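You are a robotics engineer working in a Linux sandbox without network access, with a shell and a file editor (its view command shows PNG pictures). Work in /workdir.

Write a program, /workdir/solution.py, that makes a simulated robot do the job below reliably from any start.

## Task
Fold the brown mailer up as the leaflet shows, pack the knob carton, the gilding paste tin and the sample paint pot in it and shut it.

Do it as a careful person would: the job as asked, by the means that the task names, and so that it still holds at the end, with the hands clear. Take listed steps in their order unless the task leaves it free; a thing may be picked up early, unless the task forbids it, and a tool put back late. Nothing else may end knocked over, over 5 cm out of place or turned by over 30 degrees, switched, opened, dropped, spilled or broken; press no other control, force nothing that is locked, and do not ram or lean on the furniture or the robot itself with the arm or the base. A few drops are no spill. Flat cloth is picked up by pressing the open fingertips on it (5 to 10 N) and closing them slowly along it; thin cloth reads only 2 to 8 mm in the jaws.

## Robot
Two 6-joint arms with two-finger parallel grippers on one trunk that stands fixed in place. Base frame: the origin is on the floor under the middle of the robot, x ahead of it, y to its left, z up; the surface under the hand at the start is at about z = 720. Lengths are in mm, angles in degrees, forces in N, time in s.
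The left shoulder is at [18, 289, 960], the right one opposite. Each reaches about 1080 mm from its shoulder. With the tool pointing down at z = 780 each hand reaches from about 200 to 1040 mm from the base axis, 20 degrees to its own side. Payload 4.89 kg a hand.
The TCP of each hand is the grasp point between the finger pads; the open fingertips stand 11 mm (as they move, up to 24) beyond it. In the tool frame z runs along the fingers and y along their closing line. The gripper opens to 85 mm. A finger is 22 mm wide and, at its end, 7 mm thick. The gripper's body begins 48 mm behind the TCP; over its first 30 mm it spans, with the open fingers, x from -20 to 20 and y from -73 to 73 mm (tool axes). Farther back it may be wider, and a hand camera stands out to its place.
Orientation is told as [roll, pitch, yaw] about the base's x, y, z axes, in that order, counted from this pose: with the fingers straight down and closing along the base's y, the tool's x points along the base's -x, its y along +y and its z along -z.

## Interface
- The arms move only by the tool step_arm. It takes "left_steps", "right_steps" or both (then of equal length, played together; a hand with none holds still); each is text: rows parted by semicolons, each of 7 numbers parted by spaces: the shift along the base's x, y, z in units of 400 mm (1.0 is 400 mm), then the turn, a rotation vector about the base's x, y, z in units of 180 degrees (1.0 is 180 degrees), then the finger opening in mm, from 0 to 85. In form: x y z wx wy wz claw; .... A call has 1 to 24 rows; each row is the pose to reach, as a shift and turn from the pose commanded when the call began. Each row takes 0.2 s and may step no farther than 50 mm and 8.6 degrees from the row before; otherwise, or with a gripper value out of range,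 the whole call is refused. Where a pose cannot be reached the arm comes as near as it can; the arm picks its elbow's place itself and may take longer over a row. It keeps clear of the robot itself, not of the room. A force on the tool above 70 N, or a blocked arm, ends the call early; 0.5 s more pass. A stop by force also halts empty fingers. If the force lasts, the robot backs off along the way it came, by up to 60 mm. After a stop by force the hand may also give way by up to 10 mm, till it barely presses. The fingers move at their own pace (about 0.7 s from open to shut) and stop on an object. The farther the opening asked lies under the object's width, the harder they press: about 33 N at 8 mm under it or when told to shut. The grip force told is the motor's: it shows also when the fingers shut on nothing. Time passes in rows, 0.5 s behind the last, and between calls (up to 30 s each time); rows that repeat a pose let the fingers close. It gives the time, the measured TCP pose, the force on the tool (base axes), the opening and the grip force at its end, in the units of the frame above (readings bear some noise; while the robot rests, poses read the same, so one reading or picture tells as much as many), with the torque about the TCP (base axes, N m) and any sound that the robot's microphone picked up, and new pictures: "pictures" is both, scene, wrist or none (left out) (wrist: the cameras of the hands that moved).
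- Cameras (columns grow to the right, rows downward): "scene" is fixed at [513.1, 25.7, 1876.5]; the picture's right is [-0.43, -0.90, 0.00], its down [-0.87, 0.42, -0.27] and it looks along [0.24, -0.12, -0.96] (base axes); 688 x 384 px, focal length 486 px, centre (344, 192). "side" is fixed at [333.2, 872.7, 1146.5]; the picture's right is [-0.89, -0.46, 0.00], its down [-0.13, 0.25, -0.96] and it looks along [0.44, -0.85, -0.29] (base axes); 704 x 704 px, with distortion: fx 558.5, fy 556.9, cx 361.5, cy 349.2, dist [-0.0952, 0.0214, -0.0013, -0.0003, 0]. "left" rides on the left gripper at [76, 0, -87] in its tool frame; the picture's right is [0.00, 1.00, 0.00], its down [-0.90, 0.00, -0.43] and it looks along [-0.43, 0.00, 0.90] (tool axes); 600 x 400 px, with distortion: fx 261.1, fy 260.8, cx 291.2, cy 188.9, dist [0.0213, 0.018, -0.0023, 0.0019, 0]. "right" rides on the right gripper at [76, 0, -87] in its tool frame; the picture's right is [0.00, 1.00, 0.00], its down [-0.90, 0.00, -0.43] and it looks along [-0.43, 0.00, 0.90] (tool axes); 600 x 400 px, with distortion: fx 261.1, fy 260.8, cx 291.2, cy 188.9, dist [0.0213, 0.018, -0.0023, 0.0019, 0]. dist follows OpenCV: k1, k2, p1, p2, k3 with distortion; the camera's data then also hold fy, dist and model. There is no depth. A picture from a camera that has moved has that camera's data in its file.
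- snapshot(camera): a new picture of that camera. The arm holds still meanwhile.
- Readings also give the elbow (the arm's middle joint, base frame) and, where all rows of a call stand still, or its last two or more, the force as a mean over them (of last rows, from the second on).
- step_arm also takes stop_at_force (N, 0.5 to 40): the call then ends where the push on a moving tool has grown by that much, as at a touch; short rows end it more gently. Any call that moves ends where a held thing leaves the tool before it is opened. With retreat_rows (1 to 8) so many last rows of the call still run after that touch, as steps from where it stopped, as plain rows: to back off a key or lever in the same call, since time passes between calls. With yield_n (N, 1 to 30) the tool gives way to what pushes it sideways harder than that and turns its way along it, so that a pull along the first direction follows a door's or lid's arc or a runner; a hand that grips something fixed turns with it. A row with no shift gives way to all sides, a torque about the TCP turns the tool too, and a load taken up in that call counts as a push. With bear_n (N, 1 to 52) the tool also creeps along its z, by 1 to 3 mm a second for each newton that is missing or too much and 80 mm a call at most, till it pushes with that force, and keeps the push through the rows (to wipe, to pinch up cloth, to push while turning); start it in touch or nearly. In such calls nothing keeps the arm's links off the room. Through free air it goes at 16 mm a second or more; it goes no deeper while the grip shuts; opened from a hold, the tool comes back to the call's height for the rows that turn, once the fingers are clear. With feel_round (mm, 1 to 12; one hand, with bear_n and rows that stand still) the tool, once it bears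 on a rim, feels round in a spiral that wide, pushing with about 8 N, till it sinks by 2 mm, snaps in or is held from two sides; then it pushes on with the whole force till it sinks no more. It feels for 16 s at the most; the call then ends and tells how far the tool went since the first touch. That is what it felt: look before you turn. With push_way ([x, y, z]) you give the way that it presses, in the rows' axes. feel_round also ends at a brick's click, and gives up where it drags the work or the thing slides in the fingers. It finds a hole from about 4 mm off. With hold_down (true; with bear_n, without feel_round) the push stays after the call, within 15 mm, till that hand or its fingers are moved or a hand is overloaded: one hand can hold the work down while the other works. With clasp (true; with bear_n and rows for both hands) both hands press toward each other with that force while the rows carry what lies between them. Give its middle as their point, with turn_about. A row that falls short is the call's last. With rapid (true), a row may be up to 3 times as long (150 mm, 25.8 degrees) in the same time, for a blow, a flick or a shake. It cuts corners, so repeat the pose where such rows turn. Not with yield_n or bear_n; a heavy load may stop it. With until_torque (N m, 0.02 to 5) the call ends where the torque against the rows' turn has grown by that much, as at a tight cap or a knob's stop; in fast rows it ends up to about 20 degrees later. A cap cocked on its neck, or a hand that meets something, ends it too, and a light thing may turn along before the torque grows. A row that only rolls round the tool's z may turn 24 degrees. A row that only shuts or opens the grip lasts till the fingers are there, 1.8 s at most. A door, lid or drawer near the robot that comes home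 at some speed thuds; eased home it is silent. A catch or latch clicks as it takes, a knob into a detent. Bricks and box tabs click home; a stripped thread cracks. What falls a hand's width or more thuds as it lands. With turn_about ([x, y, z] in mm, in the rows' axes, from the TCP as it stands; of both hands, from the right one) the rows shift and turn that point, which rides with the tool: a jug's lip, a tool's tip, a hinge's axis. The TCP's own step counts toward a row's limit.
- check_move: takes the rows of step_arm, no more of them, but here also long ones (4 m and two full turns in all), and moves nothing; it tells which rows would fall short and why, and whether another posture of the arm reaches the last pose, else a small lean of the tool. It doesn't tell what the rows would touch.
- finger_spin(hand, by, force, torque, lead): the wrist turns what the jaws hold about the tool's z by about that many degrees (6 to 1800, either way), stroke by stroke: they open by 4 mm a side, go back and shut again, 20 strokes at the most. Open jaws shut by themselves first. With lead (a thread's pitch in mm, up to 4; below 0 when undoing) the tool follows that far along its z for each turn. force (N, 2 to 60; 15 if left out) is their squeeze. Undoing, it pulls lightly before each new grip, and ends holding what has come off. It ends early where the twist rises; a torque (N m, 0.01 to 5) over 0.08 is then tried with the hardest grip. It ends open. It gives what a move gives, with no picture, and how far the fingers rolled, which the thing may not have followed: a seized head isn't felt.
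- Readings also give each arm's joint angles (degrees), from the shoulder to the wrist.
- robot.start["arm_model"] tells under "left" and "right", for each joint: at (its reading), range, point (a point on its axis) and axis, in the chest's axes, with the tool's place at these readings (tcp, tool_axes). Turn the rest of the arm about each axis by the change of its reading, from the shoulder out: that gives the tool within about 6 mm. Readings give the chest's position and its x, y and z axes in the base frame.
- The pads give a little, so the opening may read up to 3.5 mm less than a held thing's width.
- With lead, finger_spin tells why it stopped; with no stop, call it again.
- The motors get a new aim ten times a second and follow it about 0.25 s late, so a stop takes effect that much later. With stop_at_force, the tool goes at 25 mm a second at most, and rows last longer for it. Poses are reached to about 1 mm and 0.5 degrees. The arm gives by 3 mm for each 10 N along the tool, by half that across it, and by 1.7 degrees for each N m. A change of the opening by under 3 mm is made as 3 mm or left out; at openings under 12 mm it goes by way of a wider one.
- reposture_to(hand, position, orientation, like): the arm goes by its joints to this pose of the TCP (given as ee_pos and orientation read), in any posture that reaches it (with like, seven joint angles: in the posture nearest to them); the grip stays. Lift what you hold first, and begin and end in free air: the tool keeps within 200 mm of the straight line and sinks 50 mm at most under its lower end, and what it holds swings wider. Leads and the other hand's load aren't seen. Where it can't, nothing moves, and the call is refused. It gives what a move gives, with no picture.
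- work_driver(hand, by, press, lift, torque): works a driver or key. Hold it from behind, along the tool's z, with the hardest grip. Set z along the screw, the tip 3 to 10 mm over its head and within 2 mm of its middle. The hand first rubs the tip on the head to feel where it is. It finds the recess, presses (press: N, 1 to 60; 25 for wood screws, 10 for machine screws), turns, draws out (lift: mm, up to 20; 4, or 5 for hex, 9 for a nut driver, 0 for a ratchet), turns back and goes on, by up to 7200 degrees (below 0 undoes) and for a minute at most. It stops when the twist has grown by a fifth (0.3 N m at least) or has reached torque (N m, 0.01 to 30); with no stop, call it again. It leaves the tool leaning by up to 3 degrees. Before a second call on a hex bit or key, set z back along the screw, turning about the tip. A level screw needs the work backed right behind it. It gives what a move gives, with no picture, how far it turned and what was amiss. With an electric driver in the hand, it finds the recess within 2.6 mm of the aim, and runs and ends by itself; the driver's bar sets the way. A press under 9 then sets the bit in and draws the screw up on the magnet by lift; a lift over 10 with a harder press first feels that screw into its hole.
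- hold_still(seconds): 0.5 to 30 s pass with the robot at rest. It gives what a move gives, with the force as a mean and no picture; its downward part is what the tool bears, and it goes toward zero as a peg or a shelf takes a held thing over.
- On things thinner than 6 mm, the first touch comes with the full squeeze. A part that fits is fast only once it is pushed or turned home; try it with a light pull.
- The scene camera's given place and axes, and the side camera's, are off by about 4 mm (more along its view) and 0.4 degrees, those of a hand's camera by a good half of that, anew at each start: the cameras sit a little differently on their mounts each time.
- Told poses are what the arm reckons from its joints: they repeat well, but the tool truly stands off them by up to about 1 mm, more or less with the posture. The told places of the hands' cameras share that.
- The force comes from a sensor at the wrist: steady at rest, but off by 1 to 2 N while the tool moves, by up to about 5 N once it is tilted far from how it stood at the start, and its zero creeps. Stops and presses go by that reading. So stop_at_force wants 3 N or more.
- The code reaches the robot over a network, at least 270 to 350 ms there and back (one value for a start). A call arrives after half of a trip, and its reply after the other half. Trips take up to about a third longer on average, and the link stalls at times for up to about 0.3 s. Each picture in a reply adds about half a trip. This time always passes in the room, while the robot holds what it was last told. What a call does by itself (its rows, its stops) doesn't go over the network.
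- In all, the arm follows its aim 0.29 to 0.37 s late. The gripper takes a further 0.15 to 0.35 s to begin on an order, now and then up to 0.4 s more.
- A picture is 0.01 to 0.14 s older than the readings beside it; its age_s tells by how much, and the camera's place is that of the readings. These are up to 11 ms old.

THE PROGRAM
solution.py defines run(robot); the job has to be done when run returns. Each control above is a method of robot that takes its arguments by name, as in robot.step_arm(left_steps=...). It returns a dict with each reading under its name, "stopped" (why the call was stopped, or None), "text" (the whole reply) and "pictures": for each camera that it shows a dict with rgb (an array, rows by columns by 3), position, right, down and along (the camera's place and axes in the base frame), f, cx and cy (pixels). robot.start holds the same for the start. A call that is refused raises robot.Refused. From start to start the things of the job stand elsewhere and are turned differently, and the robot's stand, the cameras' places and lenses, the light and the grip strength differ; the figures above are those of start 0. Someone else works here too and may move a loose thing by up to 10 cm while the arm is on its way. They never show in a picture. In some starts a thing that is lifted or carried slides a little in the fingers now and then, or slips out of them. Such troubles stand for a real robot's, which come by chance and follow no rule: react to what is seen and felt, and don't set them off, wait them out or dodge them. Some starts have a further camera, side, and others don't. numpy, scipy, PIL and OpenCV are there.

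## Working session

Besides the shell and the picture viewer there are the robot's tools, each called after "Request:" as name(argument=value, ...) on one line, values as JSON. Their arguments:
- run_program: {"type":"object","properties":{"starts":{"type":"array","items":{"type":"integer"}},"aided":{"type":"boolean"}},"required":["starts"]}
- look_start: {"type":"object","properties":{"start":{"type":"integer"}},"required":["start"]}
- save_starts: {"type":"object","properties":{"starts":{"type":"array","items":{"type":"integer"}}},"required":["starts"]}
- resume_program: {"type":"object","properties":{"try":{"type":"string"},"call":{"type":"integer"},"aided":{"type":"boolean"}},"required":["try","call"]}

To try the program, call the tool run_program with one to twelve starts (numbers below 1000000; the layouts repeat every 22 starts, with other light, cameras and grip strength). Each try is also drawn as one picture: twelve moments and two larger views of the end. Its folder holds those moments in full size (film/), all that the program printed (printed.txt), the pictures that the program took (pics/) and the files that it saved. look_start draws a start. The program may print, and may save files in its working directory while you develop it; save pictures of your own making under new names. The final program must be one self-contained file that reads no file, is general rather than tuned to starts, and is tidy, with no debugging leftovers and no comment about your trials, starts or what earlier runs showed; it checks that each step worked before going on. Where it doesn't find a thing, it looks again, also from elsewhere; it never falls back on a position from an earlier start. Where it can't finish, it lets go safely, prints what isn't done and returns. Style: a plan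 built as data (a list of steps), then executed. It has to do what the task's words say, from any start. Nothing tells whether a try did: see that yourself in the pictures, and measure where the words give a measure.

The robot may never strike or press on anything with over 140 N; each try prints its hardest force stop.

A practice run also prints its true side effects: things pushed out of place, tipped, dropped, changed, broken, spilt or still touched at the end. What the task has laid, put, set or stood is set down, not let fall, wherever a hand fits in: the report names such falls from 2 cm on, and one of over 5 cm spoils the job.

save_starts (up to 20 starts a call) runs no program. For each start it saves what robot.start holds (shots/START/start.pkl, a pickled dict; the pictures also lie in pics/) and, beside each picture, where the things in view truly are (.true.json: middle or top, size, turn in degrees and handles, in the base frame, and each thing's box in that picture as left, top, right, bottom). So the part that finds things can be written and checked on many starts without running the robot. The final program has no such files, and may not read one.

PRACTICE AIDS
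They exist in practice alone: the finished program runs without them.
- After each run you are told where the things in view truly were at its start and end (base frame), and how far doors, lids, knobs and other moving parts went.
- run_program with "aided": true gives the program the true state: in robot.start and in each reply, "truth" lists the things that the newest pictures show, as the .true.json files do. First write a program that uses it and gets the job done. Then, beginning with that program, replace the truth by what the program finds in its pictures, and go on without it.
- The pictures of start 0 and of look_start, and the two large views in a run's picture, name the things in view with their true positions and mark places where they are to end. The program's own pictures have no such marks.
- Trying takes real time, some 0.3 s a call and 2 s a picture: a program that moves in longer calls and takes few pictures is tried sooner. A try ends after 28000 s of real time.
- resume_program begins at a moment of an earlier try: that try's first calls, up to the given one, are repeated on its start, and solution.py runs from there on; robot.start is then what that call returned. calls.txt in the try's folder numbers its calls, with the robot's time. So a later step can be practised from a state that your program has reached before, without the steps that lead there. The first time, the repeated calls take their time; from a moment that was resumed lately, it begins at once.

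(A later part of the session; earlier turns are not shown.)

Request:
run_program(starts=[1,9,11,17,20,4], aided=true)

```text
start 1: the program crashed; ended at 0 s after 0 calls; force stops 0; side effects: none; picture: runs/050_start1/film.png
truly, at the start (base frame, mm): brown mailer middle [780.0, -71.0, 722.0], turned -138.0 degrees; knob carton middle [723.0, -374.0, 743.0], turned -173.0 degrees; brown mailer inside top [783.0, -74.0, 723.0], turned -138.0 degrees; gilding paste tin middle [732.0, -458.0, 739.0], turned -173.0 degrees; sample paint pot middle [742.0, -543.0, 745.0], turned -173.0 degrees; brown mailer front wall middle [723.0, -8.0, 722.0], turned to 0.1 degrees (shut 90.0, open 0.0); brown mailer right front ear middle [639.0, -85.0, 722.0], turned to -0.0 degrees (shut 90.0, open 0.0); brown mailer left front ear middle [809.0, 69.0, 722.0], turned to 0.0 degrees (shut 90.0, open 0.0); brown mailer right outer wall middle [690.0, -153.0, 722.0], turned to 0.0 degrees (shut 90.0, open 0.0); brown mailer right wall top middle [666.0, -175.0, 722.0], turned to 0.0 degrees (shut 90.0, open 0.0); order board middle [732.0, -458.0, 724.0], turned -173.0 degrees; brown mailer left outer wall middle [871.0, 11.0, 721.0], turned to -0.0 degrees (shut 90.0, open 0.0); brown mailer right inner wall middle [642.0, -196.0, 722.0], turned to -0.0 degrees (shut 90.0, open 0.0); brown mailer left wall top middle [895.0, 33.0, 721.0], turned to 0.0 degrees (shut 90.0, open 0.0); brown mailer back wall middle [838.0, -134.0, 722.0], turned to 0.3 degrees (shut 90.0, open 0.0); brown mailer right back ear middle [752.0, -210.0, 722.0], turned to -0.0 degrees (shut 90.0, open 0.0)
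truly, at the end (base frame, mm): brown mailer middle [780.0, -71.0, 722.0], turned -138.0 degrees; knob carton middle [723.0, -374.0, 743.0], turned -173.0 degrees; brown mailer inside top [783.0, -74.0, 723.0], turned -138.0 degrees; gilding paste tin middle [732.0, -458.0, 739.0], turned -173.0 degrees; sample paint pot middle [742.0, -543.0, 745.0], turned -173.0 degrees; brown mailer front wall middle [723.0, -8.0, 722.0], turned to 0.1 degrees (shut 90.0, open 0.0); brown mailer right front ear middle [639.0, -85.0, 722.0], turned to -0.0 degrees (shut 90.0, open 0.0); brown mailer left front ear middle [809.0, 69.0, 722.0], turned to 0.0 degrees (shut 90.0, open 0.0); brown mailer right outer wall middle [690.0, -153.0, 722.0], turned to 0.0 degrees (shut 90.0, open 0.0); brown mailer right wall top middle [666.0, -175.0, 722.0], turned to 0.0 degrees (shut 90.0, open 0.0); order board middle [732.0, -458.0, 724.0], turned -173.0 degrees; brown mailer left outer wall middle [871.0, 11.0, 721.0], turned to -0.0 degrees (shut 90.0, open 0.0); brown mailer right inner wall middle [642.0, -196.0, 722.0], turned to -0.0 degrees (shut 90.0, open 0.0); brown mailer left wall top middle [895.0, 33.0, 721.0], turned to 0.0 degrees (shut 90.0, open 0.0); brown mailer back wall middle [838.0, -134.0, 722.0], turned to 0.3 degrees (shut 90.0, open 0.0); brown mailer right back ear middle [752.0, -210.0, 722.0], turned to -0.0 degrees (shut 90.0, open 0.0)
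truly, parts that move: brown mailer front wall turns from 90 (shut) to 0 (open) degrees: 0.1 at the start, 0.1 to 0.1 on the way, 0.1 at the end; brown mailer right front ear turns from 90 (shut) to 0 (open) degrees: -0 at the start, -0 to -0 on the way, -0 at the end; brown mailer left front ear turns from 90 (shut) to 0 (open) degrees: 0 at the start, 0 to 0 on the way, 0 at the end; brown mailer right outer wall turns from 90 (shut) to 0 (open) degrees: 0 at the start, 0 to 0 on the way, 0 at the end; brown mailer right wall top turns from 90 (shut) to 0 (open) degrees: 0 at the start, 0 to 0 on the way, 0 at the end; brown mailer left outer wall turns from 90 (shut) to 0 (open) degrees: -0 at the start, -0 to -0 on the way, -0 at the end; brown mailer right inner wall turns from 90 (shut) to 0 (open) degrees: -0 at the start, -0 to -0 on the way, -0 at the end; brown mailer left wall top turns from 90 (shut) to 0 (open) degrees: 0 at the start, 0 to 0 on the way, 0 at the end
ution.py", line 962, in print
    _print(*a, **k); _log('##', *a)
                     ~~~~^^^^^^^^^^
  File "solution.py", line 959, in _log
    with open('log.txt', 'a') as f: print(*a, file=f)
                                    ~~~~~^^^^^^^^^^^^
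  File "solution.py", line 962, in print
    _print(*a, **k); _log('##', *a)
                     ~~~~^^^^^^^^^^
  File "solution.py", line 959, in _log
    with open('log.txt', 'a') as f: print(*a, file=f)
                                    ~~~~~^^^^^^^^^^^^
  File "solution.py", line 962, in print
    _print(*a, **k); _log('##', *a)
                     ~~~~^^^^^^^^^^
  File "solution.py", line 959, in _log
    with open('log.txt', 'a') as f: print(*a, file=f)
                                    ~~~~~^^^^^^^^^^^^
  File "solution.py", line 962, in print
    _print(*a, **k); _log('##', *a)
                     ~~~~^^^^^^^^^^
  File "solution.py", line 959, in _log
    with open('log.txt', 'a') as f: print(*a, file=f)
                                    ~~~~~^^^^^^^^^^^^
  File "solution.py", line 962, in print
    _print(*a, **k); _log('##', *a)
                     ~~~~^^^^^^^^^^
  File "solution.py", line 959, in _log
    with open('log.txt', 'a') as f: print(*a, file=f)
                                    ~~~~~^^^^^^^^^^^^
  File "solution.py", line 962, in print
    _print(*a, **k); _log('##', *a)
                     ~~~~^^^^^^^^^^
  File "solution.py", line 959, in _log
    with open('log.txt', 'a') as f: print(*a, file=f)
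                                    ~~~~~^^^^^^^^^^^^
  File "solution.py", line 962, in print
    _print(*a, **k); _log('##', *a)
                     ~~~~^^^^^^^^^^
  File "solution.py", line 959, in _log
    with open('log.txt', 'a') as f: print(*a, file=f)
                                    ~~~~~^^^^^^^^^^^^
  File "solution.py", line 962, in print
    _print(*a, **k); _log('##', *a)
                     ~~~~^^^^^^^^^^
  File "solution.py", line 959, in _log
    with open('log.txt', 'a') as f: print(*a, file=f)
                                    ~~~~~^^^^^^^^^^^^
  File "solution.py", line 962, in print
    _print(*a, **k); _log('##', *a)
                     ~~~~^^^^^^^^^^
  File "solution.py", line 959, in _log
    with open('log.txt', 'a') as f: print(*a, file=f)
                                    ~~~~~^^^^^^^^^^^^
  File "solution.py", line 962, in print
    _print(*a, **k); _log('##', *a)
                     ~~~~^^^^^^^^^^
RecursionError: maximum recursion depth exceeded

start 9: the program crashed; ended at 0 s after 0 calls; force stops 0; side effects: none; picture: runs/050_start9/film.png
truly, at the start (base frame, mm): brown mailer middle [771.0, -133.0, 721.0], turned 23.0 degrees; knob carton middle [795.0, -430.0, 743.0], turned 70.0 degrees; brown mailer inside top [770.0, -129.0, 723.0], turned 23.0 degrees; gilding paste tin middle [715.0, -401.0, 739.0], turned 70.0 degrees; sample paint pot middle [635.0, -373.0, 745.0], turned 70.0 degrees; brown mailer lid middle [704.0, 23.0, 721.0], turned to -0.0 degrees (shut 90.0, open 0.0); brown mailer left lid wing middle [609.0, -17.0, 721.0], turned to 0.0 degrees (shut 90.0, open 0.0); brown mailer tuck flap middle [673.0, 97.0, 721.0], turned to -0.0 degrees (shut 90.0, open 0.0); brown mailer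 back wall middle [737.0, -54.0, 721.0], turned to -0.0 degrees (shut 90.0, open 0.0); brown mailer left back ear middle [633.0, -101.0, 721.0], turned to 0.0 degrees (shut 90.0, open 0.0); brown mailer right lid wing middle [799.0, 64.0, 721.0], turned to 0.0 degrees (shut 90.0, open 0.0); brown mailer right back ear middle [844.0, -10.0, 721.0], turned to 0.0 degrees (shut 90.0, open 0.0); brown mailer left outer wall middle [659.0, -181.0, 721.0], turned to -0.0 degrees (shut 90.0, open 0.0); order board middle [715.0, -401.0, 724.0], turned 70.0 degrees; brown mailer left wall top middle [629.0, -194.0, 721.0], turned to 0.0 degrees (shut 90.0, open 0.0); brown mailer left inner wall middle [600.0, -206.0, 721.0], turned to 0.0 degrees (shut 90.0, open 0.0)
truly, at the end (base frame, mm): brown mailer middle [771.0, -133.0, 721.0], turned 23.0 degrees; knob carton middle [795.0, -430.0, 743.0], turned 70.0 degrees; brown mailer inside top [770.0, -129.0, 723.0], turned 23.0 degrees; gilding paste tin middle [715.0, -401.0, 739.0], turned 70.0 degrees; sample paint pot middle [635.0, -373.0, 745.0], turned 70.0 degrees; brown mailer lid middle [704.0, 23.0, 721.0], turned to -0.0 degrees (shut 90.0, open 0.0); brown mailer left lid wing middle [609.0, -17.0, 721.0], turned to 0.0 degrees (shut 90.0, open 0.0); brown mailer tuck flap middle [673.0, 97.0, 721.0], turned to -0.0 degrees (shut 90.0, open 0.0); brown mailer back wall middle [737.0, -54.0, 721.0], turned to -0.0 degrees (shut 90.0, open 0.0); brown mailer left back ear middle [633.0, -101.0, 721.0], turned to 0.0 degrees (shut 90.0, open 0.0); brown mailer right lid wing middle [799.0, 64.0, 721.0], turned to 0.0 degrees (shut 90.0, open 0.0); brown mailer right back ear middle [844.0, -10.0, 721.0], turned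 to 0.0 degrees (shut 90.0, open 0.0); brown mailer left outer wall middle [659.0, -181.0, 721.0], turned to -0.0 degrees (shut 90.0, open 0.0); order board middle [715.0, -401.0, 724.0], turned 70.0 degrees; brown mailer left wall top middle [629.0, -194.0, 721.0], turned to 0.0 degrees (shut 90.0, open 0.0); brown mailer left inner wall middle [600.0, -206.0, 721.0], turned to 0.0 degrees (shut 90.0, open 0.0)
truly, parts that move: brown mailer lid turns from 90 (shut) to 0 (open) degrees: -0 at the start, -0 to -0 on the way, -0 at the end; brown mailer left lid wing turns from 90 (shut) to 0 (open) degrees: 0 at the start, 0 to 0 on the way, 0 at the end; brown mailer tuck flap turns from 90 (shut) to 0 (open) degrees: -0 at the start, -0 to -0 on the way, -0 at the end; brown mailer back wall turns from 90 (shut) to 0 (open) degrees: -0 at the start, -0 to -0 on the way, -0 at the end; brown mailer left back ear turns from 90 (shut) to 0 (open) degrees: 0 at the start, 0 to 0 on the way, 0 at the end; brown mailer right lid wing turns from 90 (shut) to 0 (open) degrees: 0 at the start, 0 to 0 on the way, 0 at the end; brown mailer right back ear turns from 90 (shut) to 0 (open) degrees: 0 at the start, 0 to 0 on the way, 0 at the end; brown mailer left outer wall turns from 90 (shut) to 0 (open) degrees: -0 at the start, -0 to -0 on the way, -0 at the end
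ution.py", line 962, in print
    _print(*a, **k); _log('##', *a)
                     ~~~~^^^^^^^^^^
  File "solution.py", line 959, in _log
    with open('log.txt', 'a') as f: print(*a, file=f)
                                    ~~~~~^^^^^^^^^^^^
  File "solution.py", line 962, in print
    _print(*a, **k); _log('##', *a)
                     ~~~~^^^^^^^^^^
  File "solution.py", line 959, in _log
    with open('log.txt', 'a') as f: print(*a, file=f)
                                    ~~~~~^^^^^^^^^^^^
  File "solution.py", line 962, in print
    _print(*a, **k); _log('##', *a)
                     ~~~~^^^^^^^^^^
  File "solution.py", line 959, in _log
    with open('log.txt', 'a') as f: print(*a, file=f)
                                    ~~~~~^^^^^^^^^^^^
  File "solution.py", line 962, in print
    _print(*a, **k); _log('##', *a)
                     ~~~~^^^^^^^^^^
  File "solution.py", line 959, in _log
    with open('log.txt', 'a') as f: print(*a, file=f)
                                    ~~~~~^^^^^^^^^^^^
  File "solution.py", line 962, in print
    _print(*a, **k); _log('##', *a)
                     ~~~~^^^^^^^^^^
  File "solution.py", line 959, in _log
    with open('log.txt', 'a') as f: print(*a, file=f)
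                                    ~~~~~^^^^^^^^^^^^
  File "solution.py", line 962, in print
    _print(*a, **k); _log('##', *a)
                     ~~~~^^^^^^^^^^
  File "solution.py", line 959, in _log
    with open('log.txt', 'a') as f: print(*a, file=f)
                                    ~~~~~^^^^^^^^^^^^
  File "solution.py", line 962, in print
    _print(*a, **k); _log('##', *a)
                     ~~~~^^^^^^^^^^
  File "solution.py", line 959, in _log
    with open('log.txt', 'a') as f: print(*a, file=f)
                                    ~~~~~^^^^^^^^^^^^
  File "solution.py", line 962, in print
    _print(*a, **k); _log('##', *a)
                     ~~~~^^^^^^^^^^
  File "solution.py", line 959, in _log
    with open('log.txt', 'a') as f: print(*a, file=f)
                                    ~~~~~^^^^^^^^^^^^
  File "solution.py", line 962, in print
    _print(*a, **k); _log('##', *a)
                     ~~~~^^^^^^^^^^
  File "solution.py", line 959, in _log
    with open('log.txt', 'a') as f: print(*a, file=f)
                                    ~~~~~^^^^^^^^^^^^
  File "solution.py", line 962, in print
    _print(*a, **k); _log('##', *a)
                     ~~~~^^^^^^^^^^
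RecursionError: maximum recursion depth exceeded

start 11: the program crashed; ended at 0 s after 0 calls; force stops 0; side effects: none; picture: runs/050_start11/film.png
truly, at the start (base frame, mm): brown mailer middle [791.0, -100.0, 721.0], turned 37.0 degrees; knob carton middle [647.0, -441.0, 743.0], turned -100.0 degrees; brown mailer inside top [788.0, -97.0, 723.0], turned 37.0 degrees; gilding paste tin middle [731.0, -455.0, 739.0], turned -100.0 degrees; sample paint pot middle [815.0, -469.0, 745.0], turned -100.0 degrees; brown mailer tuck flap middle [642.0, 101.0, 721.0], turned to -0.0 degrees (shut 90.0, open 0.0); brown mailer lid middle [690.0, 36.0, 721.0], turned to -0.0 degrees (shut 90.0, open 0.0); brown mailer left lid wing middle [606.0, -24.0, 721.0], turned to 0.0 degrees (shut 90.0, open 0.0); brown mailer right lid wing middle [772.0, 99.0, 721.0], turned to 0.0 degrees (shut 90.0, open 0.0); brown mailer back wall middle [740.0, -31.0, 721.0], turned to -0.0 degrees (shut 90.0, open 0.0); brown mailer left back ear middle [648.0, -101.0, 721.0], turned to 0.0 degrees (shut 90.0, open 0.0); brown mailer right back ear middle [833.0, 36.0, 721.0], turned to 0.0 degrees (shut 90.0, open 0.0); order board middle [731.0, -455.0, 724.0], turned -100.0 degrees; brown mailer left outer wall middle [692.0, -173.0, 721.0], turned to -0.0 degrees (shut 90.0, open 0.0); brown mailer left wall top middle [666.0, -192.0, 721.0], turned to 0.0 degrees (shut 90.0, open 0.0); brown mailer right outer wall middle [889.0, -27.0, 721.0], turned to -0.0 degrees (shut 90.0, open 0.0)
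truly, at the end (base frame, mm): brown mailer middle [791.0, -100.0, 721.0], turned 37.0 degrees; knob carton middle [647.0, -441.0, 743.0], turned -100.0 degrees; brown mailer inside top [788.0, -97.0, 723.0], turned 37.0 degrees; gilding paste tin middle [731.0, -455.0, 739.0], turned -100.0 degrees; sample paint pot middle [815.0, -469.0, 745.0], turned -100.0 degrees; brown mailer tuck flap middle [642.0, 101.0, 721.0], turned to -0.0 degrees (shut 90.0, open 0.0); brown mailer lid middle [690.0, 36.0, 721.0], turned to -0.0 degrees (shut 90.0, open 0.0); brown mailer left lid wing middle [606.0, -24.0, 721.0], turned to 0.0 degrees (shut 90.0, open 0.0); brown mailer right lid wing middle [772.0, 99.0, 721.0], turned to 0.0 degrees (shut 90.0, open 0.0); brown mailer back wall middle [740.0, -31.0, 721.0], turned to -0.0 degrees (shut 90.0, open 0.0); brown mailer left back ear middle [648.0, -101.0, 721.0], turned to 0.0 degrees (shut 90.0, open 0.0); brown mailer right back ear middle [833.0, 36.0, 721.0], turned to 0.0 degrees (shut 90.0, open 0.0); order board middle [731.0, -455.0, 724.0], turned -100.0 degrees; brown mailer left outer wall middle [692.0, -173.0, 721.0], turned to -0.0 degrees (shut 90.0, open 0.0); brown mailer left wall top middle [666.0, -192.0, 721.0], turned to 0.0 degrees (shut 90.0, open 0.0); brown mailer right outer wall middle [889.0, -27.0, 721.0], turned to -0.0 degrees (shut 90.0, open 0.0)
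truly, parts that move: brown mailer tuck flap turns from 90 (shut) to 0 (open) degrees: -0 at the start, -0 to -0 on the way, -0 at the end; brown mailer lid turns from 90 (shut) to 0 (open) degrees: -0 at the start, -0 to -0 on the way, -0 at the end; brown mailer left lid wing turns from 90 (shut) to 0 (open) degrees: 0 at the start, 0 to 0 on the way, 0 at the end; brown mailer right lid wing turns from 90 (shut) to 0 (open) degrees: 0 at the start, 0 to 0 on the way, 0 at the end; brown mailer back wall turns from 90 (shut) to 0 (open) degrees: -0 at the start, -0 to -0 on the way, -0 at the end; brown mailer left back ear turns from 90 (shut) to 0 (open) degrees: 0 at the start, 0 to 0 on the way, 0 at the end; brown mailer right back ear turns from 90 (shut) to 0 (open) degrees: 0 at the start, 0 to 0 on the way, 0 at the end; brown mailer left outer wall turns from 90 (shut) to 0 (open) degrees: -0 at the start, -0 to -0 on the way, -0 at the end
ution.py", line 962, in print
    _print(*a, **k); _log('##', *a)
                     ~~~~^^^^^^^^^^
  File "solution.py", line 959, in _log
    with open('log.txt', 'a') as f: print(*a, file=f)
                                    ~~~~~^^^^^^^^^^^^
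  File "solution.py", line 962, in print
    _print(*a, **k); _log('##', *a)
                     ~~~~^^^^^^^^^^
  File "solution.py", line 959, in _log
    with open('log.txt', 'a') as f: print(*a, file=f)
                                    ~~~~~^^^^^^^^^^^^
  File "solution.py", line 962, in print
    _print(*a, **k); _log('##', *a)
                     ~~~~^^^^^^^^^^
  File "solution.py", line 959, in _log
    with open('log.txt', 'a') as f: print(*a, file=f)
                                    ~~~~~^^^^^^^^^^^^
  File "solution.py", line 962, in print
    _print(*a, **k); _log('##', *a)
                     ~~~~^^^^^^^^^^
  File "solution.py", line 959, in _log
    with open('log.txt', 'a') as f: print(*a, file=f)
                                    ~~~~~^^^^^^^^^^^^
  File "solution.py", line 962, in print
    _print(*a, **k); _log('##', *a)
                     ~~~~^^^^^^^^^^
  File "solution.py", line 959, in _log
    with open('log.txt', 'a') as f: print(*a, file=f)
                                    ~~~~~^^^^^^^^^^^^
  File "solution.py", line 962, in print
    _print(*a, **k); _log('##', *a)
                     ~~~~^^^^^^^^^^
  File "solution.py", line 959, in _log
    with open('log.txt', 'a') as f: print(*a, file=f)
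                                    ~~~~~^^^^^^^^^^^^
  File "solution.py", line 962, in print
    _print(*a, **k); _log('##', *a)
                     ~~~~^^^^^^^^^^
  File "solution.py", line 959, in _log
    with open('log.txt', 'a') as f: print(*a, file=f)
                                    ~~~~~^^^^^^^^^^^^
  File "solution.py", line 962, in print
    _print(*a, **k); _log('##', *a)
                     ~~~~^^^^^^^^^^
  File "solution.py", line 959, in _log
    with open('log.txt', 'a') as f: print(*a, file=f)
                                    ~~~~~^^^^^^^^^^^^
  File "solution.py", line 962, in print
    _print(*a, **k); _log('##', *a)
                     ~~~~^^^^^^^^^^
  File "solution.py", line 959, in _log
    with open('log.txt', 'a') as f: print(*a, file=f)
                                    ~~~~~^^^^^^^^^^^^
  File "solution.py", line 962, in print
    _print(*a, **k); _log('##', *a)
                     ~~~~^^^^^^^^^^
RecursionError: maximum recursion depth exceeded

start 17: the program crashed; ended at 0 s after 0 calls; force stops 0; side effects: none; picture: runs/050_start17/film.png
truly, at the start (base frame, mm): brown mailer middle [704.0, -192.0, 721.0], turned -4.0 degrees; knob carton middle [735.0, -437.0, 743.0], turned -180.0 degrees; brown mailer inside top [705.0, -188.0, 723.0], turned -4.0 degrees; gilding paste tin middle [736.0, -522.0, 739.0], turned -180.0 degrees; sample paint pot middle [736.0, -607.0, 745.0], turned -180.0 degrees; brown mailer left lid wing middle [612.0, -15.0, 721.0], turned to 0.0 degrees (shut 90.0, open 0.0); brown mailer left back ear middle [595.0, -100.0, 721.0], turned to 0.0 degrees (shut 90.0, open 0.0); brown mailer lid middle [715.0, -22.0, 721.0], turned to -0.0 degrees (shut 90.0, open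 0.0); brown mailer tuck flap middle [720.0, 58.0, 721.0], turned to -0.0 degrees (shut 90.0, open 0.0); brown mailer back wall middle [710.0, -106.0, 721.0], turned to -0.0 degrees (shut 90.0, open 0.0); brown mailer left wall top middle [550.0, -182.0, 721.0], turned to 0.0 degrees (shut 90.0, open 0.0); brown mailer left inner wall middle [518.0, -180.0, 721.0], turned to 0.0 degrees (shut 90.0, open 0.0); brown mailer left outer wall middle [582.0, -184.0, 721.0], turned to -0.0 degrees (shut 90.0, open 0.0); brown mailer right lid wing middle [818.0, -28.0, 721.0], turned to 0.0 degrees (shut 90.0, open 0.0); brown mailer left front ear middle [585.0, -269.0, 721.0], turned to -0.0 degrees (shut 90.0, open 0.0); brown mailer right back ear middle [824.0, -115.0, 721.0], turned to 0.0 degrees (shut 90.0, open 0.0)
truly, at the end (base frame, mm): brown mailer middle [704.0, -192.0, 721.0], turned -4.0 degrees; knob carton middle [735.0, -437.0, 743.0], turned -180.0 degrees; brown mailer inside top [705.0, -188.0, 723.0], turned -4.0 degrees; gilding paste tin middle [736.0, -522.0, 739.0], turned -180.0 degrees; sample paint pot middle [736.0, -607.0, 745.0], turned -180.0 degrees; brown mailer left lid wing middle [612.0, -15.0, 721.0], turned to 0.0 degrees (shut 90.0, open 0.0); brown mailer left back ear middle [595.0, -100.0, 721.0], turned to 0.0 degrees (shut 90.0, open 0.0); brown mailer lid middle [715.0, -22.0, 721.0], turned to -0.0 degrees (shut 90.0, open 0.0); brown mailer tuck flap middle [720.0, 58.0, 721.0], turned to -0.0 degrees (shut 90.0, open 0.0); brown mailer back wall middle [710.0, -106.0, 721.0], turned to -0.0 degrees (shut 90.0, open 0.0); brown mailer left wall top middle [550.0, -182.0, 721.0], turned to 0.0 degrees (shut 90.0, open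 0.0); brown mailer left inner wall middle [518.0, -180.0, 721.0], turned to 0.0 degrees (shut 90.0, open 0.0); brown mailer left outer wall middle [582.0, -184.0, 721.0], turned to -0.0 degrees (shut 90.0, open 0.0); brown mailer right lid wing middle [818.0, -28.0, 721.0], turned to 0.0 degrees (shut 90.0, open 0.0); brown mailer left front ear middle [585.0, -269.0, 721.0], turned to -0.0 degrees (shut 90.0, open 0.0); brown mailer right back ear middle [824.0, -115.0, 721.0], turned to 0.0 degrees (shut 90.0, open 0.0)
truly, parts that move: brown mailer left lid wing turns from 90 (shut) to 0 (open) degrees: 0 at the start, 0 to 0 on the way, 0 at the end; brown mailer left back ear turns from 90 (shut) to 0 (open) degrees: 0 at the start, 0 to 0 on the way, 0 at the end; brown mailer lid turns from 90 (shut) to 0 (open) degrees: -0 at the start, -0 to -0 on the way, -0 at the end; brown mailer tuck flap turns from 90 (shut) to 0 (open) degrees: -0 at the start, -0 to -0 on the way, -0 at the end; brown mailer back wall turns from 90 (shut) to 0 (open) degrees: -0 at the start, -0 to -0 on the way, -0 at the end; brown mailer left wall top turns from 90 (shut) to 0 (open) degrees: 0 at the start, 0 to 0 on the way, 0 at the end; brown mailer left inner wall turns from 90 (shut) to 0 (open) degrees: 0 at the start, 0 to 0 on the way, 0 at the end; brown mailer left outer wall turns from 90 (shut) to 0 (open) degrees: -0 at the start, -0 to -0 on the way, -0 at the end
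ution.py", line 962, in print
    _print(*a, **k); _log('##', *a)
                     ~~~~^^^^^^^^^^
  File "solution.py", line 959, in _log
    with open('log.txt', 'a') as f: print(*a, file=f)
                                    ~~~~~^^^^^^^^^^^^
  File "solution.py", line 962, in print
    _print(*a, **k); _log('##', *a)
                     ~~~~^^^^^^^^^^
  File "solution.py", line 959, in _log
    with open('log.txt', 'a') as f: print(*a, file=f)
                                    ~~~~~^^^^^^^^^^^^
  File "solution.py", line 962, in print
    _print(*a, **k); _log('##', *a)
                     ~~~~^^^^^^^^^^
  File "solution.py", line 959, in _log
    with open('log.txt', 'a') as f: print(*a, file=f)
                                    ~~~~~^^^^^^^^^^^^
  File "solution.py", line 962, in print
    _print(*a, **k); _log('##', *a)
                     ~~~~^^^^^^^^^^
  File "solution.py", line 959, in _log
    with open('log.txt', 'a') as f: print(*a, file=f)
                                    ~~~~~^^^^^^^^^^^^
  File "solution.py", line 962, in print
    _print(*a, **k); _log('##', *a)
                     ~~~~^^^^^^^^^^
  File "solution.py", line 959, in _log
    with open('log.txt', 'a') as f: print(*a, file=f)
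                                    ~~~~~^^^^^^^^^^^^
  File "solution.py", line 962, in print
    _print(*a, **k); _log('##', *a)
                     ~~~~^^^^^^^^^^
  File "solution.py", line 959, in _log
    with open('log.txt', 'a') as f: print(*a, file=f)
                                    ~~~~~^^^^^^^^^^^^
  File "solution.py", line 962, in print
    _print(*a, **k); _log('##', *a)
                     ~~~~^^^^^^^^^^
  File "solution.py", line 959, in _log
    with open('log.txt', 'a') as f: print(*a, file=f)
                                    ~~~~~^^^^^^^^^^^^
  File "solution.py", line 962, in print
    _print(*a, **k); _log('##', *a)
                     ~~~~^^^^^^^^^^
  File "solution.py", line 959, in _log
    with open('log.txt', 'a') as f: print(*a, file=f)
                                    ~~~~~^^^^^^^^^^^^
  File "solution.py", line 962, in print
    _print(*a, **k); _log('##', *a)
                     ~~~~^^^^^^^^^^
  File "solution.py", line 959, in _log
    with open('log.txt', 'a') as f: print(*a, file=f)
                                    ~~~~~^^^^^^^^^^^^
  File "solution.py", line 962, in print
    _print(*a, **k); _log('##', *a)
                     ~~~~^^^^^^^^^^
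RecursionError: maximum recursion depth exceeded

start 20: the program crashed; ended at 0 s after 0 calls; force stops 0; side effects: none; picture: runs/050_start20/film.png
truly, at the start (base frame, mm): brown mailer middle [760.0, -118.0, 721.0], turned -158.0 degrees; knob carton middle [660.0, -438.0, 743.0], turned -113.0 degrees; brown mailer inside top [762.0, -122.0, 723.0], turned -158.0 degrees; gilding paste tin middle [738.0, -471.0, 739.0], turned -113.0 degrees; sample paint pot middle [816.0, -504.0, 745.0], turned -113.0 degrees; order board middle [738.0, -471.0, 724.0], turned -113.0 degrees; brown mailer right front ear middle [622.0, -83.0, 721.0], turned to -0.0 degrees (shut 90.0, open 0.0); brown mailer front wall middle [729.0, -39.0, 721.0], turned to 0.0 degrees (shut 90.0, open 0.0); brown mailer right outer wall middle [646.0, -164.0, 721.0], turned to -0.0 degrees (shut 90.0, open 0.0); brown mailer right wall top middle [616.0, -176.0, 721.0], turned to 0.0 degrees (shut 90.0, open 0.0); brown mailer right inner wall middle [587.0, -187.0, 721.0], turned to 0.0 degrees (shut 90.0, open 0.0); brown mailer right lid wing middle [727.0, -315.0, 721.0], turned to 0.0 degrees (shut 90.0, open 0.0); brown mailer left front ear middle [836.0, 2.0, 721.0], turned to -0.0 degrees (shut 90.0, open 0.0); brown mailer right back ear middle [684.0, -239.0, 721.0], turned to 0.0 degrees (shut 90.0, open 0.0); brown mailer tuck flap middle [852.0, -351.0, 721.0], turned to -0.0 degrees (shut 90.0, open 0.0); brown mailer back wall middle [792.0, -198.0, 721.0], turned to -0.0 degrees (shut 90.0, open 0.0)
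truly, at the end (base frame, mm): brown mailer middle [760.0, -118.0, 721.0], turned -158.0 degrees; knob carton middle [660.0, -438.0, 743.0], turned -113.0 degrees; brown mailer inside top [762.0, -122.0, 723.0], turned -158.0 degrees; gilding paste tin middle [738.0, -471.0, 739.0], turned -113.0 degrees; sample paint pot middle [816.0, -504.0, 745.0], turned -113.0 degrees; order board middle [738.0, -471.0, 724.0], turned -113.0 degrees; brown mailer right front ear middle [622.0, -83.0, 721.0], turned to -0.0 degrees (shut 90.0, open 0.0); brown mailer front wall middle [729.0, -39.0, 721.0], turned to 0.0 degrees (shut 90.0, open 0.0); brown mailer right outer wall middle [646.0, -164.0, 721.0], turned to -0.0 degrees (shut 90.0, open 0.0); brown mailer right wall top middle [616.0, -176.0, 721.0], turned to 0.0 degrees (shut 90.0, open 0.0); brown mailer right inner wall middle [587.0, -187.0, 721.0], turned to 0.0 degrees (shut 90.0, open 0.0); brown mailer right lid wing middle [727.0, -315.0, 721.0], turned to 0.0 degrees (shut 90.0, open 0.0); brown mailer left front ear middle [836.0, 2.0, 721.0], turned to -0.0 degrees (shut 90.0, open 0.0); brown mailer right back ear middle [684.0, -239.0, 721.0], turned to 0.0 degrees (shut 90.0, open 0.0); brown mailer tuck flap middle [852.0, -351.0, 721.0], turned to -0.0 degrees (shut 90.0, open 0.0); brown mailer back wall middle [792.0, -198.0, 721.0], turned to -0.0 degrees (shut 90.0, open 0.0)
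truly, parts that move: brown mailer right front ear turns from 90 (shut) to 0 (open) degrees: -0 at the start, -0 to -0 on the way, -0 at the end; brown mailer front wall turns from 90 (shut) to 0 (open) degrees: 0 at the start, 0 to 0 on the way, 0 at the end; brown mailer right outer wall turns from 90 (shut) to 0 (open) degrees: -0 at the start, -0 to -0 on the way, -0 at the end; brown mailer right wall top turns from 90 (shut) to 0 (open) degrees: 0 at the start, 0 to 0 on the way, 0 at the end; brown mailer right inner wall turns from 90 (shut) to 0 (open) degrees: 0 at the start, 0 to 0 on the way, 0 at the end; brown mailer right lid wing turns from 90 (shut) to 0 (open) degrees: 0 at the start, 0 to 0 on the way, 0 at the end; brown mailer left front ear turns from 90 (shut) to 0 (open) degrees: -0 at the start, -0 to -0 on the way, -0 at the end; brown mailer right back ear turns from 90 (shut) to 0 (open) degrees: 0 at the start, 0 to 0 on the way, 0 at the end
ution.py", line 962, in print
    _print(*a, **k); _log('##', *a)
                     ~~~~^^^^^^^^^^
  File "solution.py", line 959, in _log
    with open('log.txt', 'a') as f: print(*a, file=f)
                                    ~~~~~^^^^^^^^^^^^
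  File "solution.py", line 962, in print
    _print(*a, **k); _log('##', *a)
                     ~~~~^^^^^^^^^^
  File "solution.py", line 959, in _log
    with open('log.txt', 'a') as f: print(*a, file=f)
                                    ~~~~~^^^^^^^^^^^^
  File "solution.py", line 962, in print
    _print(*a, **k); _log('##', *a)
                     ~~~~^^^^^^^^^^
  File "solution.py", line 959, in _log
    with open('log.txt', 'a') as f: print(*a, file=f)
                                    ~~~~~^^^^^^^^^^^^
  File "solution.py", line 962, in print
    _print(*a, **k); _log('##', *a)
                     ~~~~^^^^^^^^^^
  File "solution.py", line 959, in _log
    with open('log.txt', 'a') as f: print(*a, file=f)
                                    ~~~~~^^^^^^^^^^^^
  File "solution.py", line 962, in print
    _print(*a, **k); _log('##', *a)
                     ~~~~^^^^^^^^^^
  File "solution.py", line 959, in _log
    with open('log.txt', 'a') as f: print(*a, file=f)
                                    ~~~~~^^^^^^^^^^^^
  File "solution.py", line 962, in print
    _print(*a, **k); _log('##', *a)
                     ~~~~^^^^^^^^^^
  File "solution.py", line 959, in _log
    with open('log.txt', 'a') as f: print(*a, file=f)
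                                    ~~~~~^^^^^^^^^^^^
  File "solution.py", line 962, in print
    _print(*a, **k); _log('##', *a)
                     ~~~~^^^^^^^^^^
  File "solution.py", line 959, in _log
    with open('log.txt', 'a') as f: print(*a, file=f)
                                    ~~~~~^^^^^^^^^^^^
  File "solution.py", line 962, in print
    _print(*a, **k); _log('##', *a)
                     ~~~~^^^^^^^^^^
  File "solution.py", line 959, in _log
    with open('log.txt', 'a') as f: print(*a, file=f)
                                    ~~~~~^^^^^^^^^^^^
  File "solution.py", line 962, in print
    _print(*a, **k); _log('##', *a)
                     ~~~~^^^^^^^^^^
  File "solution.py", line 959, in _log
    with open('log.txt', 'a') as f: print(*a, file=f)
                                    ~~~~~^^^^^^^^^^^^
  File "solution.py", line 962, in print
    _print(*a, **k); _log('##', *a)
                     ~~~~^^^^^^^^^^
RecursionError: maximum recursion depth exceeded

start 4: the program crashed; ended at 0 s after 0 calls; force stops 0; side effects: none; picture: runs/050_start4/film.png
truly, at the start (base frame, mm): brown mailer middle [711.0, -16.0, 721.0], turned -94.0 degrees; knob carton middle [793.0, -467.0, 743.0], turned 73.0 degrees; brown mailer inside top [715.0, -17.0, 723.0], turned -94.0 degrees; gilding paste tin middle [712.0, -443.0, 739.0], turned 73.0 degrees; sample paint pot middle [630.0, -418.0, 745.0], turned 73.0 degrees; brown mailer front wall middle [626.0, -10.0, 721.0], turned to 0.0 degrees (shut 90.0, open 0.0); brown mailer left front ear middle [635.0, 104.0, 721.0], turned to -0.0 degrees (shut 90.0, open 0.0); brown mailer left outer wall middle [719.0, 106.0, 721.0], turned to -0.0 degrees (shut 90.0, open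 0.0); brown mailer right front ear middle [618.0, -125.0, 721.0], turned to -0.0 degrees (shut 90.0, open 0.0); brown mailer back wall middle [796.0, -23.0, 721.0], turned to -0.0 degrees (shut 90.0, open 0.0); brown mailer right outer wall middle [702.0, -139.0, 721.0], turned to -0.0 degrees (shut 90.0, open 0.0); brown mailer left wall top middle [722.0, 138.0, 721.0], turned to 0.0 degrees (shut 90.0, open 0.0); brown mailer left back ear middle [803.0, 92.0, 721.0], turned to 0.0 degrees (shut 90.0, open 0.0); brown mailer right wall top middle [699.0, -171.0, 721.0], turned to 0.0 degrees (shut 90.0, open 0.0); brown mailer left inner wall middle [724.0, 170.0, 721.0], turned to 0.0 degrees (shut 90.0, open 0.0); order board middle [712.0, -443.0, 724.0], turned 73.0 degrees
truly, at the end (base frame, mm): brown mailer middle [711.0, -16.0, 721.0], turned -94.0 degrees; knob carton middle [793.0, -467.0, 743.0], turned 73.0 degrees; brown mailer inside top [715.0, -17.0, 723.0], turned -94.0 degrees; gilding paste tin middle [712.0, -443.0, 739.0], turned 73.0 degrees; sample paint pot middle [630.0, -418.0, 745.0], turned 73.0 degrees; brown mailer front wall middle [626.0, -10.0, 721.0], turned to 0.0 degrees (shut 90.0, open 0.0); brown mailer left front ear middle [635.0, 104.0, 721.0], turned to -0.0 degrees (shut 90.0, open 0.0); brown mailer left outer wall middle [719.0, 106.0, 721.0], turned to -0.0 degrees (shut 90.0, open 0.0); brown mailer right front ear middle [618.0, -125.0, 721.0], turned to -0.0 degrees (shut 90.0, open 0.0); brown mailer back wall middle [796.0, -23.0, 721.0], turned to -0.0 degrees (shut 90.0, open 0.0); brown mailer right outer wall middle [702.0, -139.0, 721.0], turned to -0.0 degrees (shut 90.0, open 0.0); brown mailer left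 wall top middle [722.0, 138.0, 721.0], turned to 0.0 degrees (shut 90.0, open 0.0); brown mailer left back ear middle [803.0, 92.0, 721.0], turned to 0.0 degrees (shut 90.0, open 0.0); brown mailer right wall top middle [699.0, -171.0, 721.0], turned to 0.0 degrees (shut 90.0, open 0.0); brown mailer left inner wall middle [724.0, 170.0, 721.0], turned to 0.0 degrees (shut 90.0, open 0.0); order board middle [712.0, -443.0, 724.0], turned 73.0 degrees
truly, parts that move: brown mailer front wall turns from 90 (shut) to 0 (open) degrees: 0 at the start, 0 to 0 on the way, 0 at the end; brown mailer left front ear turns from 90 (shut) to 0 (open) degrees: -0 at the start, -0 to -0 on the way, -0 at the end; brown mailer left outer wall turns from 90 (shut) to 0 (open) degrees: -0 at the start, -0 to -0 on the way, -0 at the end; brown mailer right front ear turns from 90 (shut) to 0 (open) degrees: -0 at the start, -0 to -0 on the way, -0 at the end; brown mailer back wall turns from 90 (shut) to 0 (open) degrees: -0 at the start, -0 to -0 on the way, -0 at the end; brown mailer right outer wall turns from 90 (shut) to 0 (open) degrees: -0 at the start, -0 to -0 on the way, -0 at the end; brown mailer left wall top turns from 90 (shut) to 0 (open) degrees: 0 at the start, 0 to 0 on the way, 0 at the end; brown mailer left back ear turns from 90 (shut) to 0 (open) degrees: 0 at the start, 0 to 0 on the way, 0 at the end
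ution.py", line 962, in print
    _print(*a, **k); _log('##', *a)
                     ~~~~^^^^^^^^^^
  File "solution.py", line 959, in _log
    with open('log.txt', 'a') as f: print(*a, file=f)
                                    ~~~~~^^^^^^^^^^^^
  File "solution.py", line 962, in print
    _print(*a, **k); _log('##', *a)
                     ~~~~^^^^^^^^^^
  File "solution.py", line 959, in _log
    with open('log.txt', 'a') as f: print(*a, file=f)
                                    ~~~~~^^^^^^^^^^^^
  File "solution.py", line 962, in print
    _print(*a, **k); _log('##', *a)
                     ~~~~^^^^^^^^^^
  File "solution.py", line 959, in _log
    with open('log.txt', 'a') as f: print(*a, file=f)
                                    ~~~~~^^^^^^^^^^^^
  File "solution.py", line 962, in print
    _print(*a, **k); _log('##', *a)
                     ~~~~^^^^^^^^^^
  File "solution.py", line 959, in _log
    with open('log.txt', 'a') as f: print(*a, file=f)
                                    ~~~~~^^^^^^^^^^^^
  File "solution.py", line 962, in print
    _print(*a, **k); _log('##', *a)
                     ~~~~^^^^^^^^^^
  File "solution.py", line 959, in _log
    with open('log.txt', 'a') as f: print(*a, file=f)
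                                    ~~~~~^^^^^^^^^^^^
  File "solution.py", line 962, in print
    _print(*a, **k); _log('##', *a)
                     ~~~~^^^^^^^^^^
  File "solution.py", line 959, in _log
    with open('log.txt', 'a') as f: print(*a, file=f)
                                    ~~~~~^^^^^^^^^^^^
  File "solution.py", line 962, in print
    _print(*a, **k); _log('##', *a)
                     ~~~~^^^^^^^^^^
  File "solution.py", line 959, in _log
    with open('log.txt', 'a') as f: print(*a, file=f)
                                    ~~~~~^^^^^^^^^^^^
  File "solution.py", line 962, in print
    _print(*a, **k); _log('##', *a)
                     ~~~~^^^^^^^^^^
  File "solution.py", line 959, in _log
    with open('log.txt', 'a') as f: print(*a, file=f)
                                    ~~~~~^^^^^^^^^^^^
  File "solution.py", line 962, in print
    _print(*a, **k); _log('##', *a)
                     ~~~~^^^^^^^^^^
  File "solution.py", line 959, in _log
    with open('log.txt', 'a') as f: print(*a, file=f)
                                    ~~~~~^^^^^^^^^^^^
  File "solution.py", line 962, in print
    _print(*a, **k); _log('##', *a)
                     ~~~~^^^^^^^^^^
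RecursionError: maximum recursion depth exceeded
```

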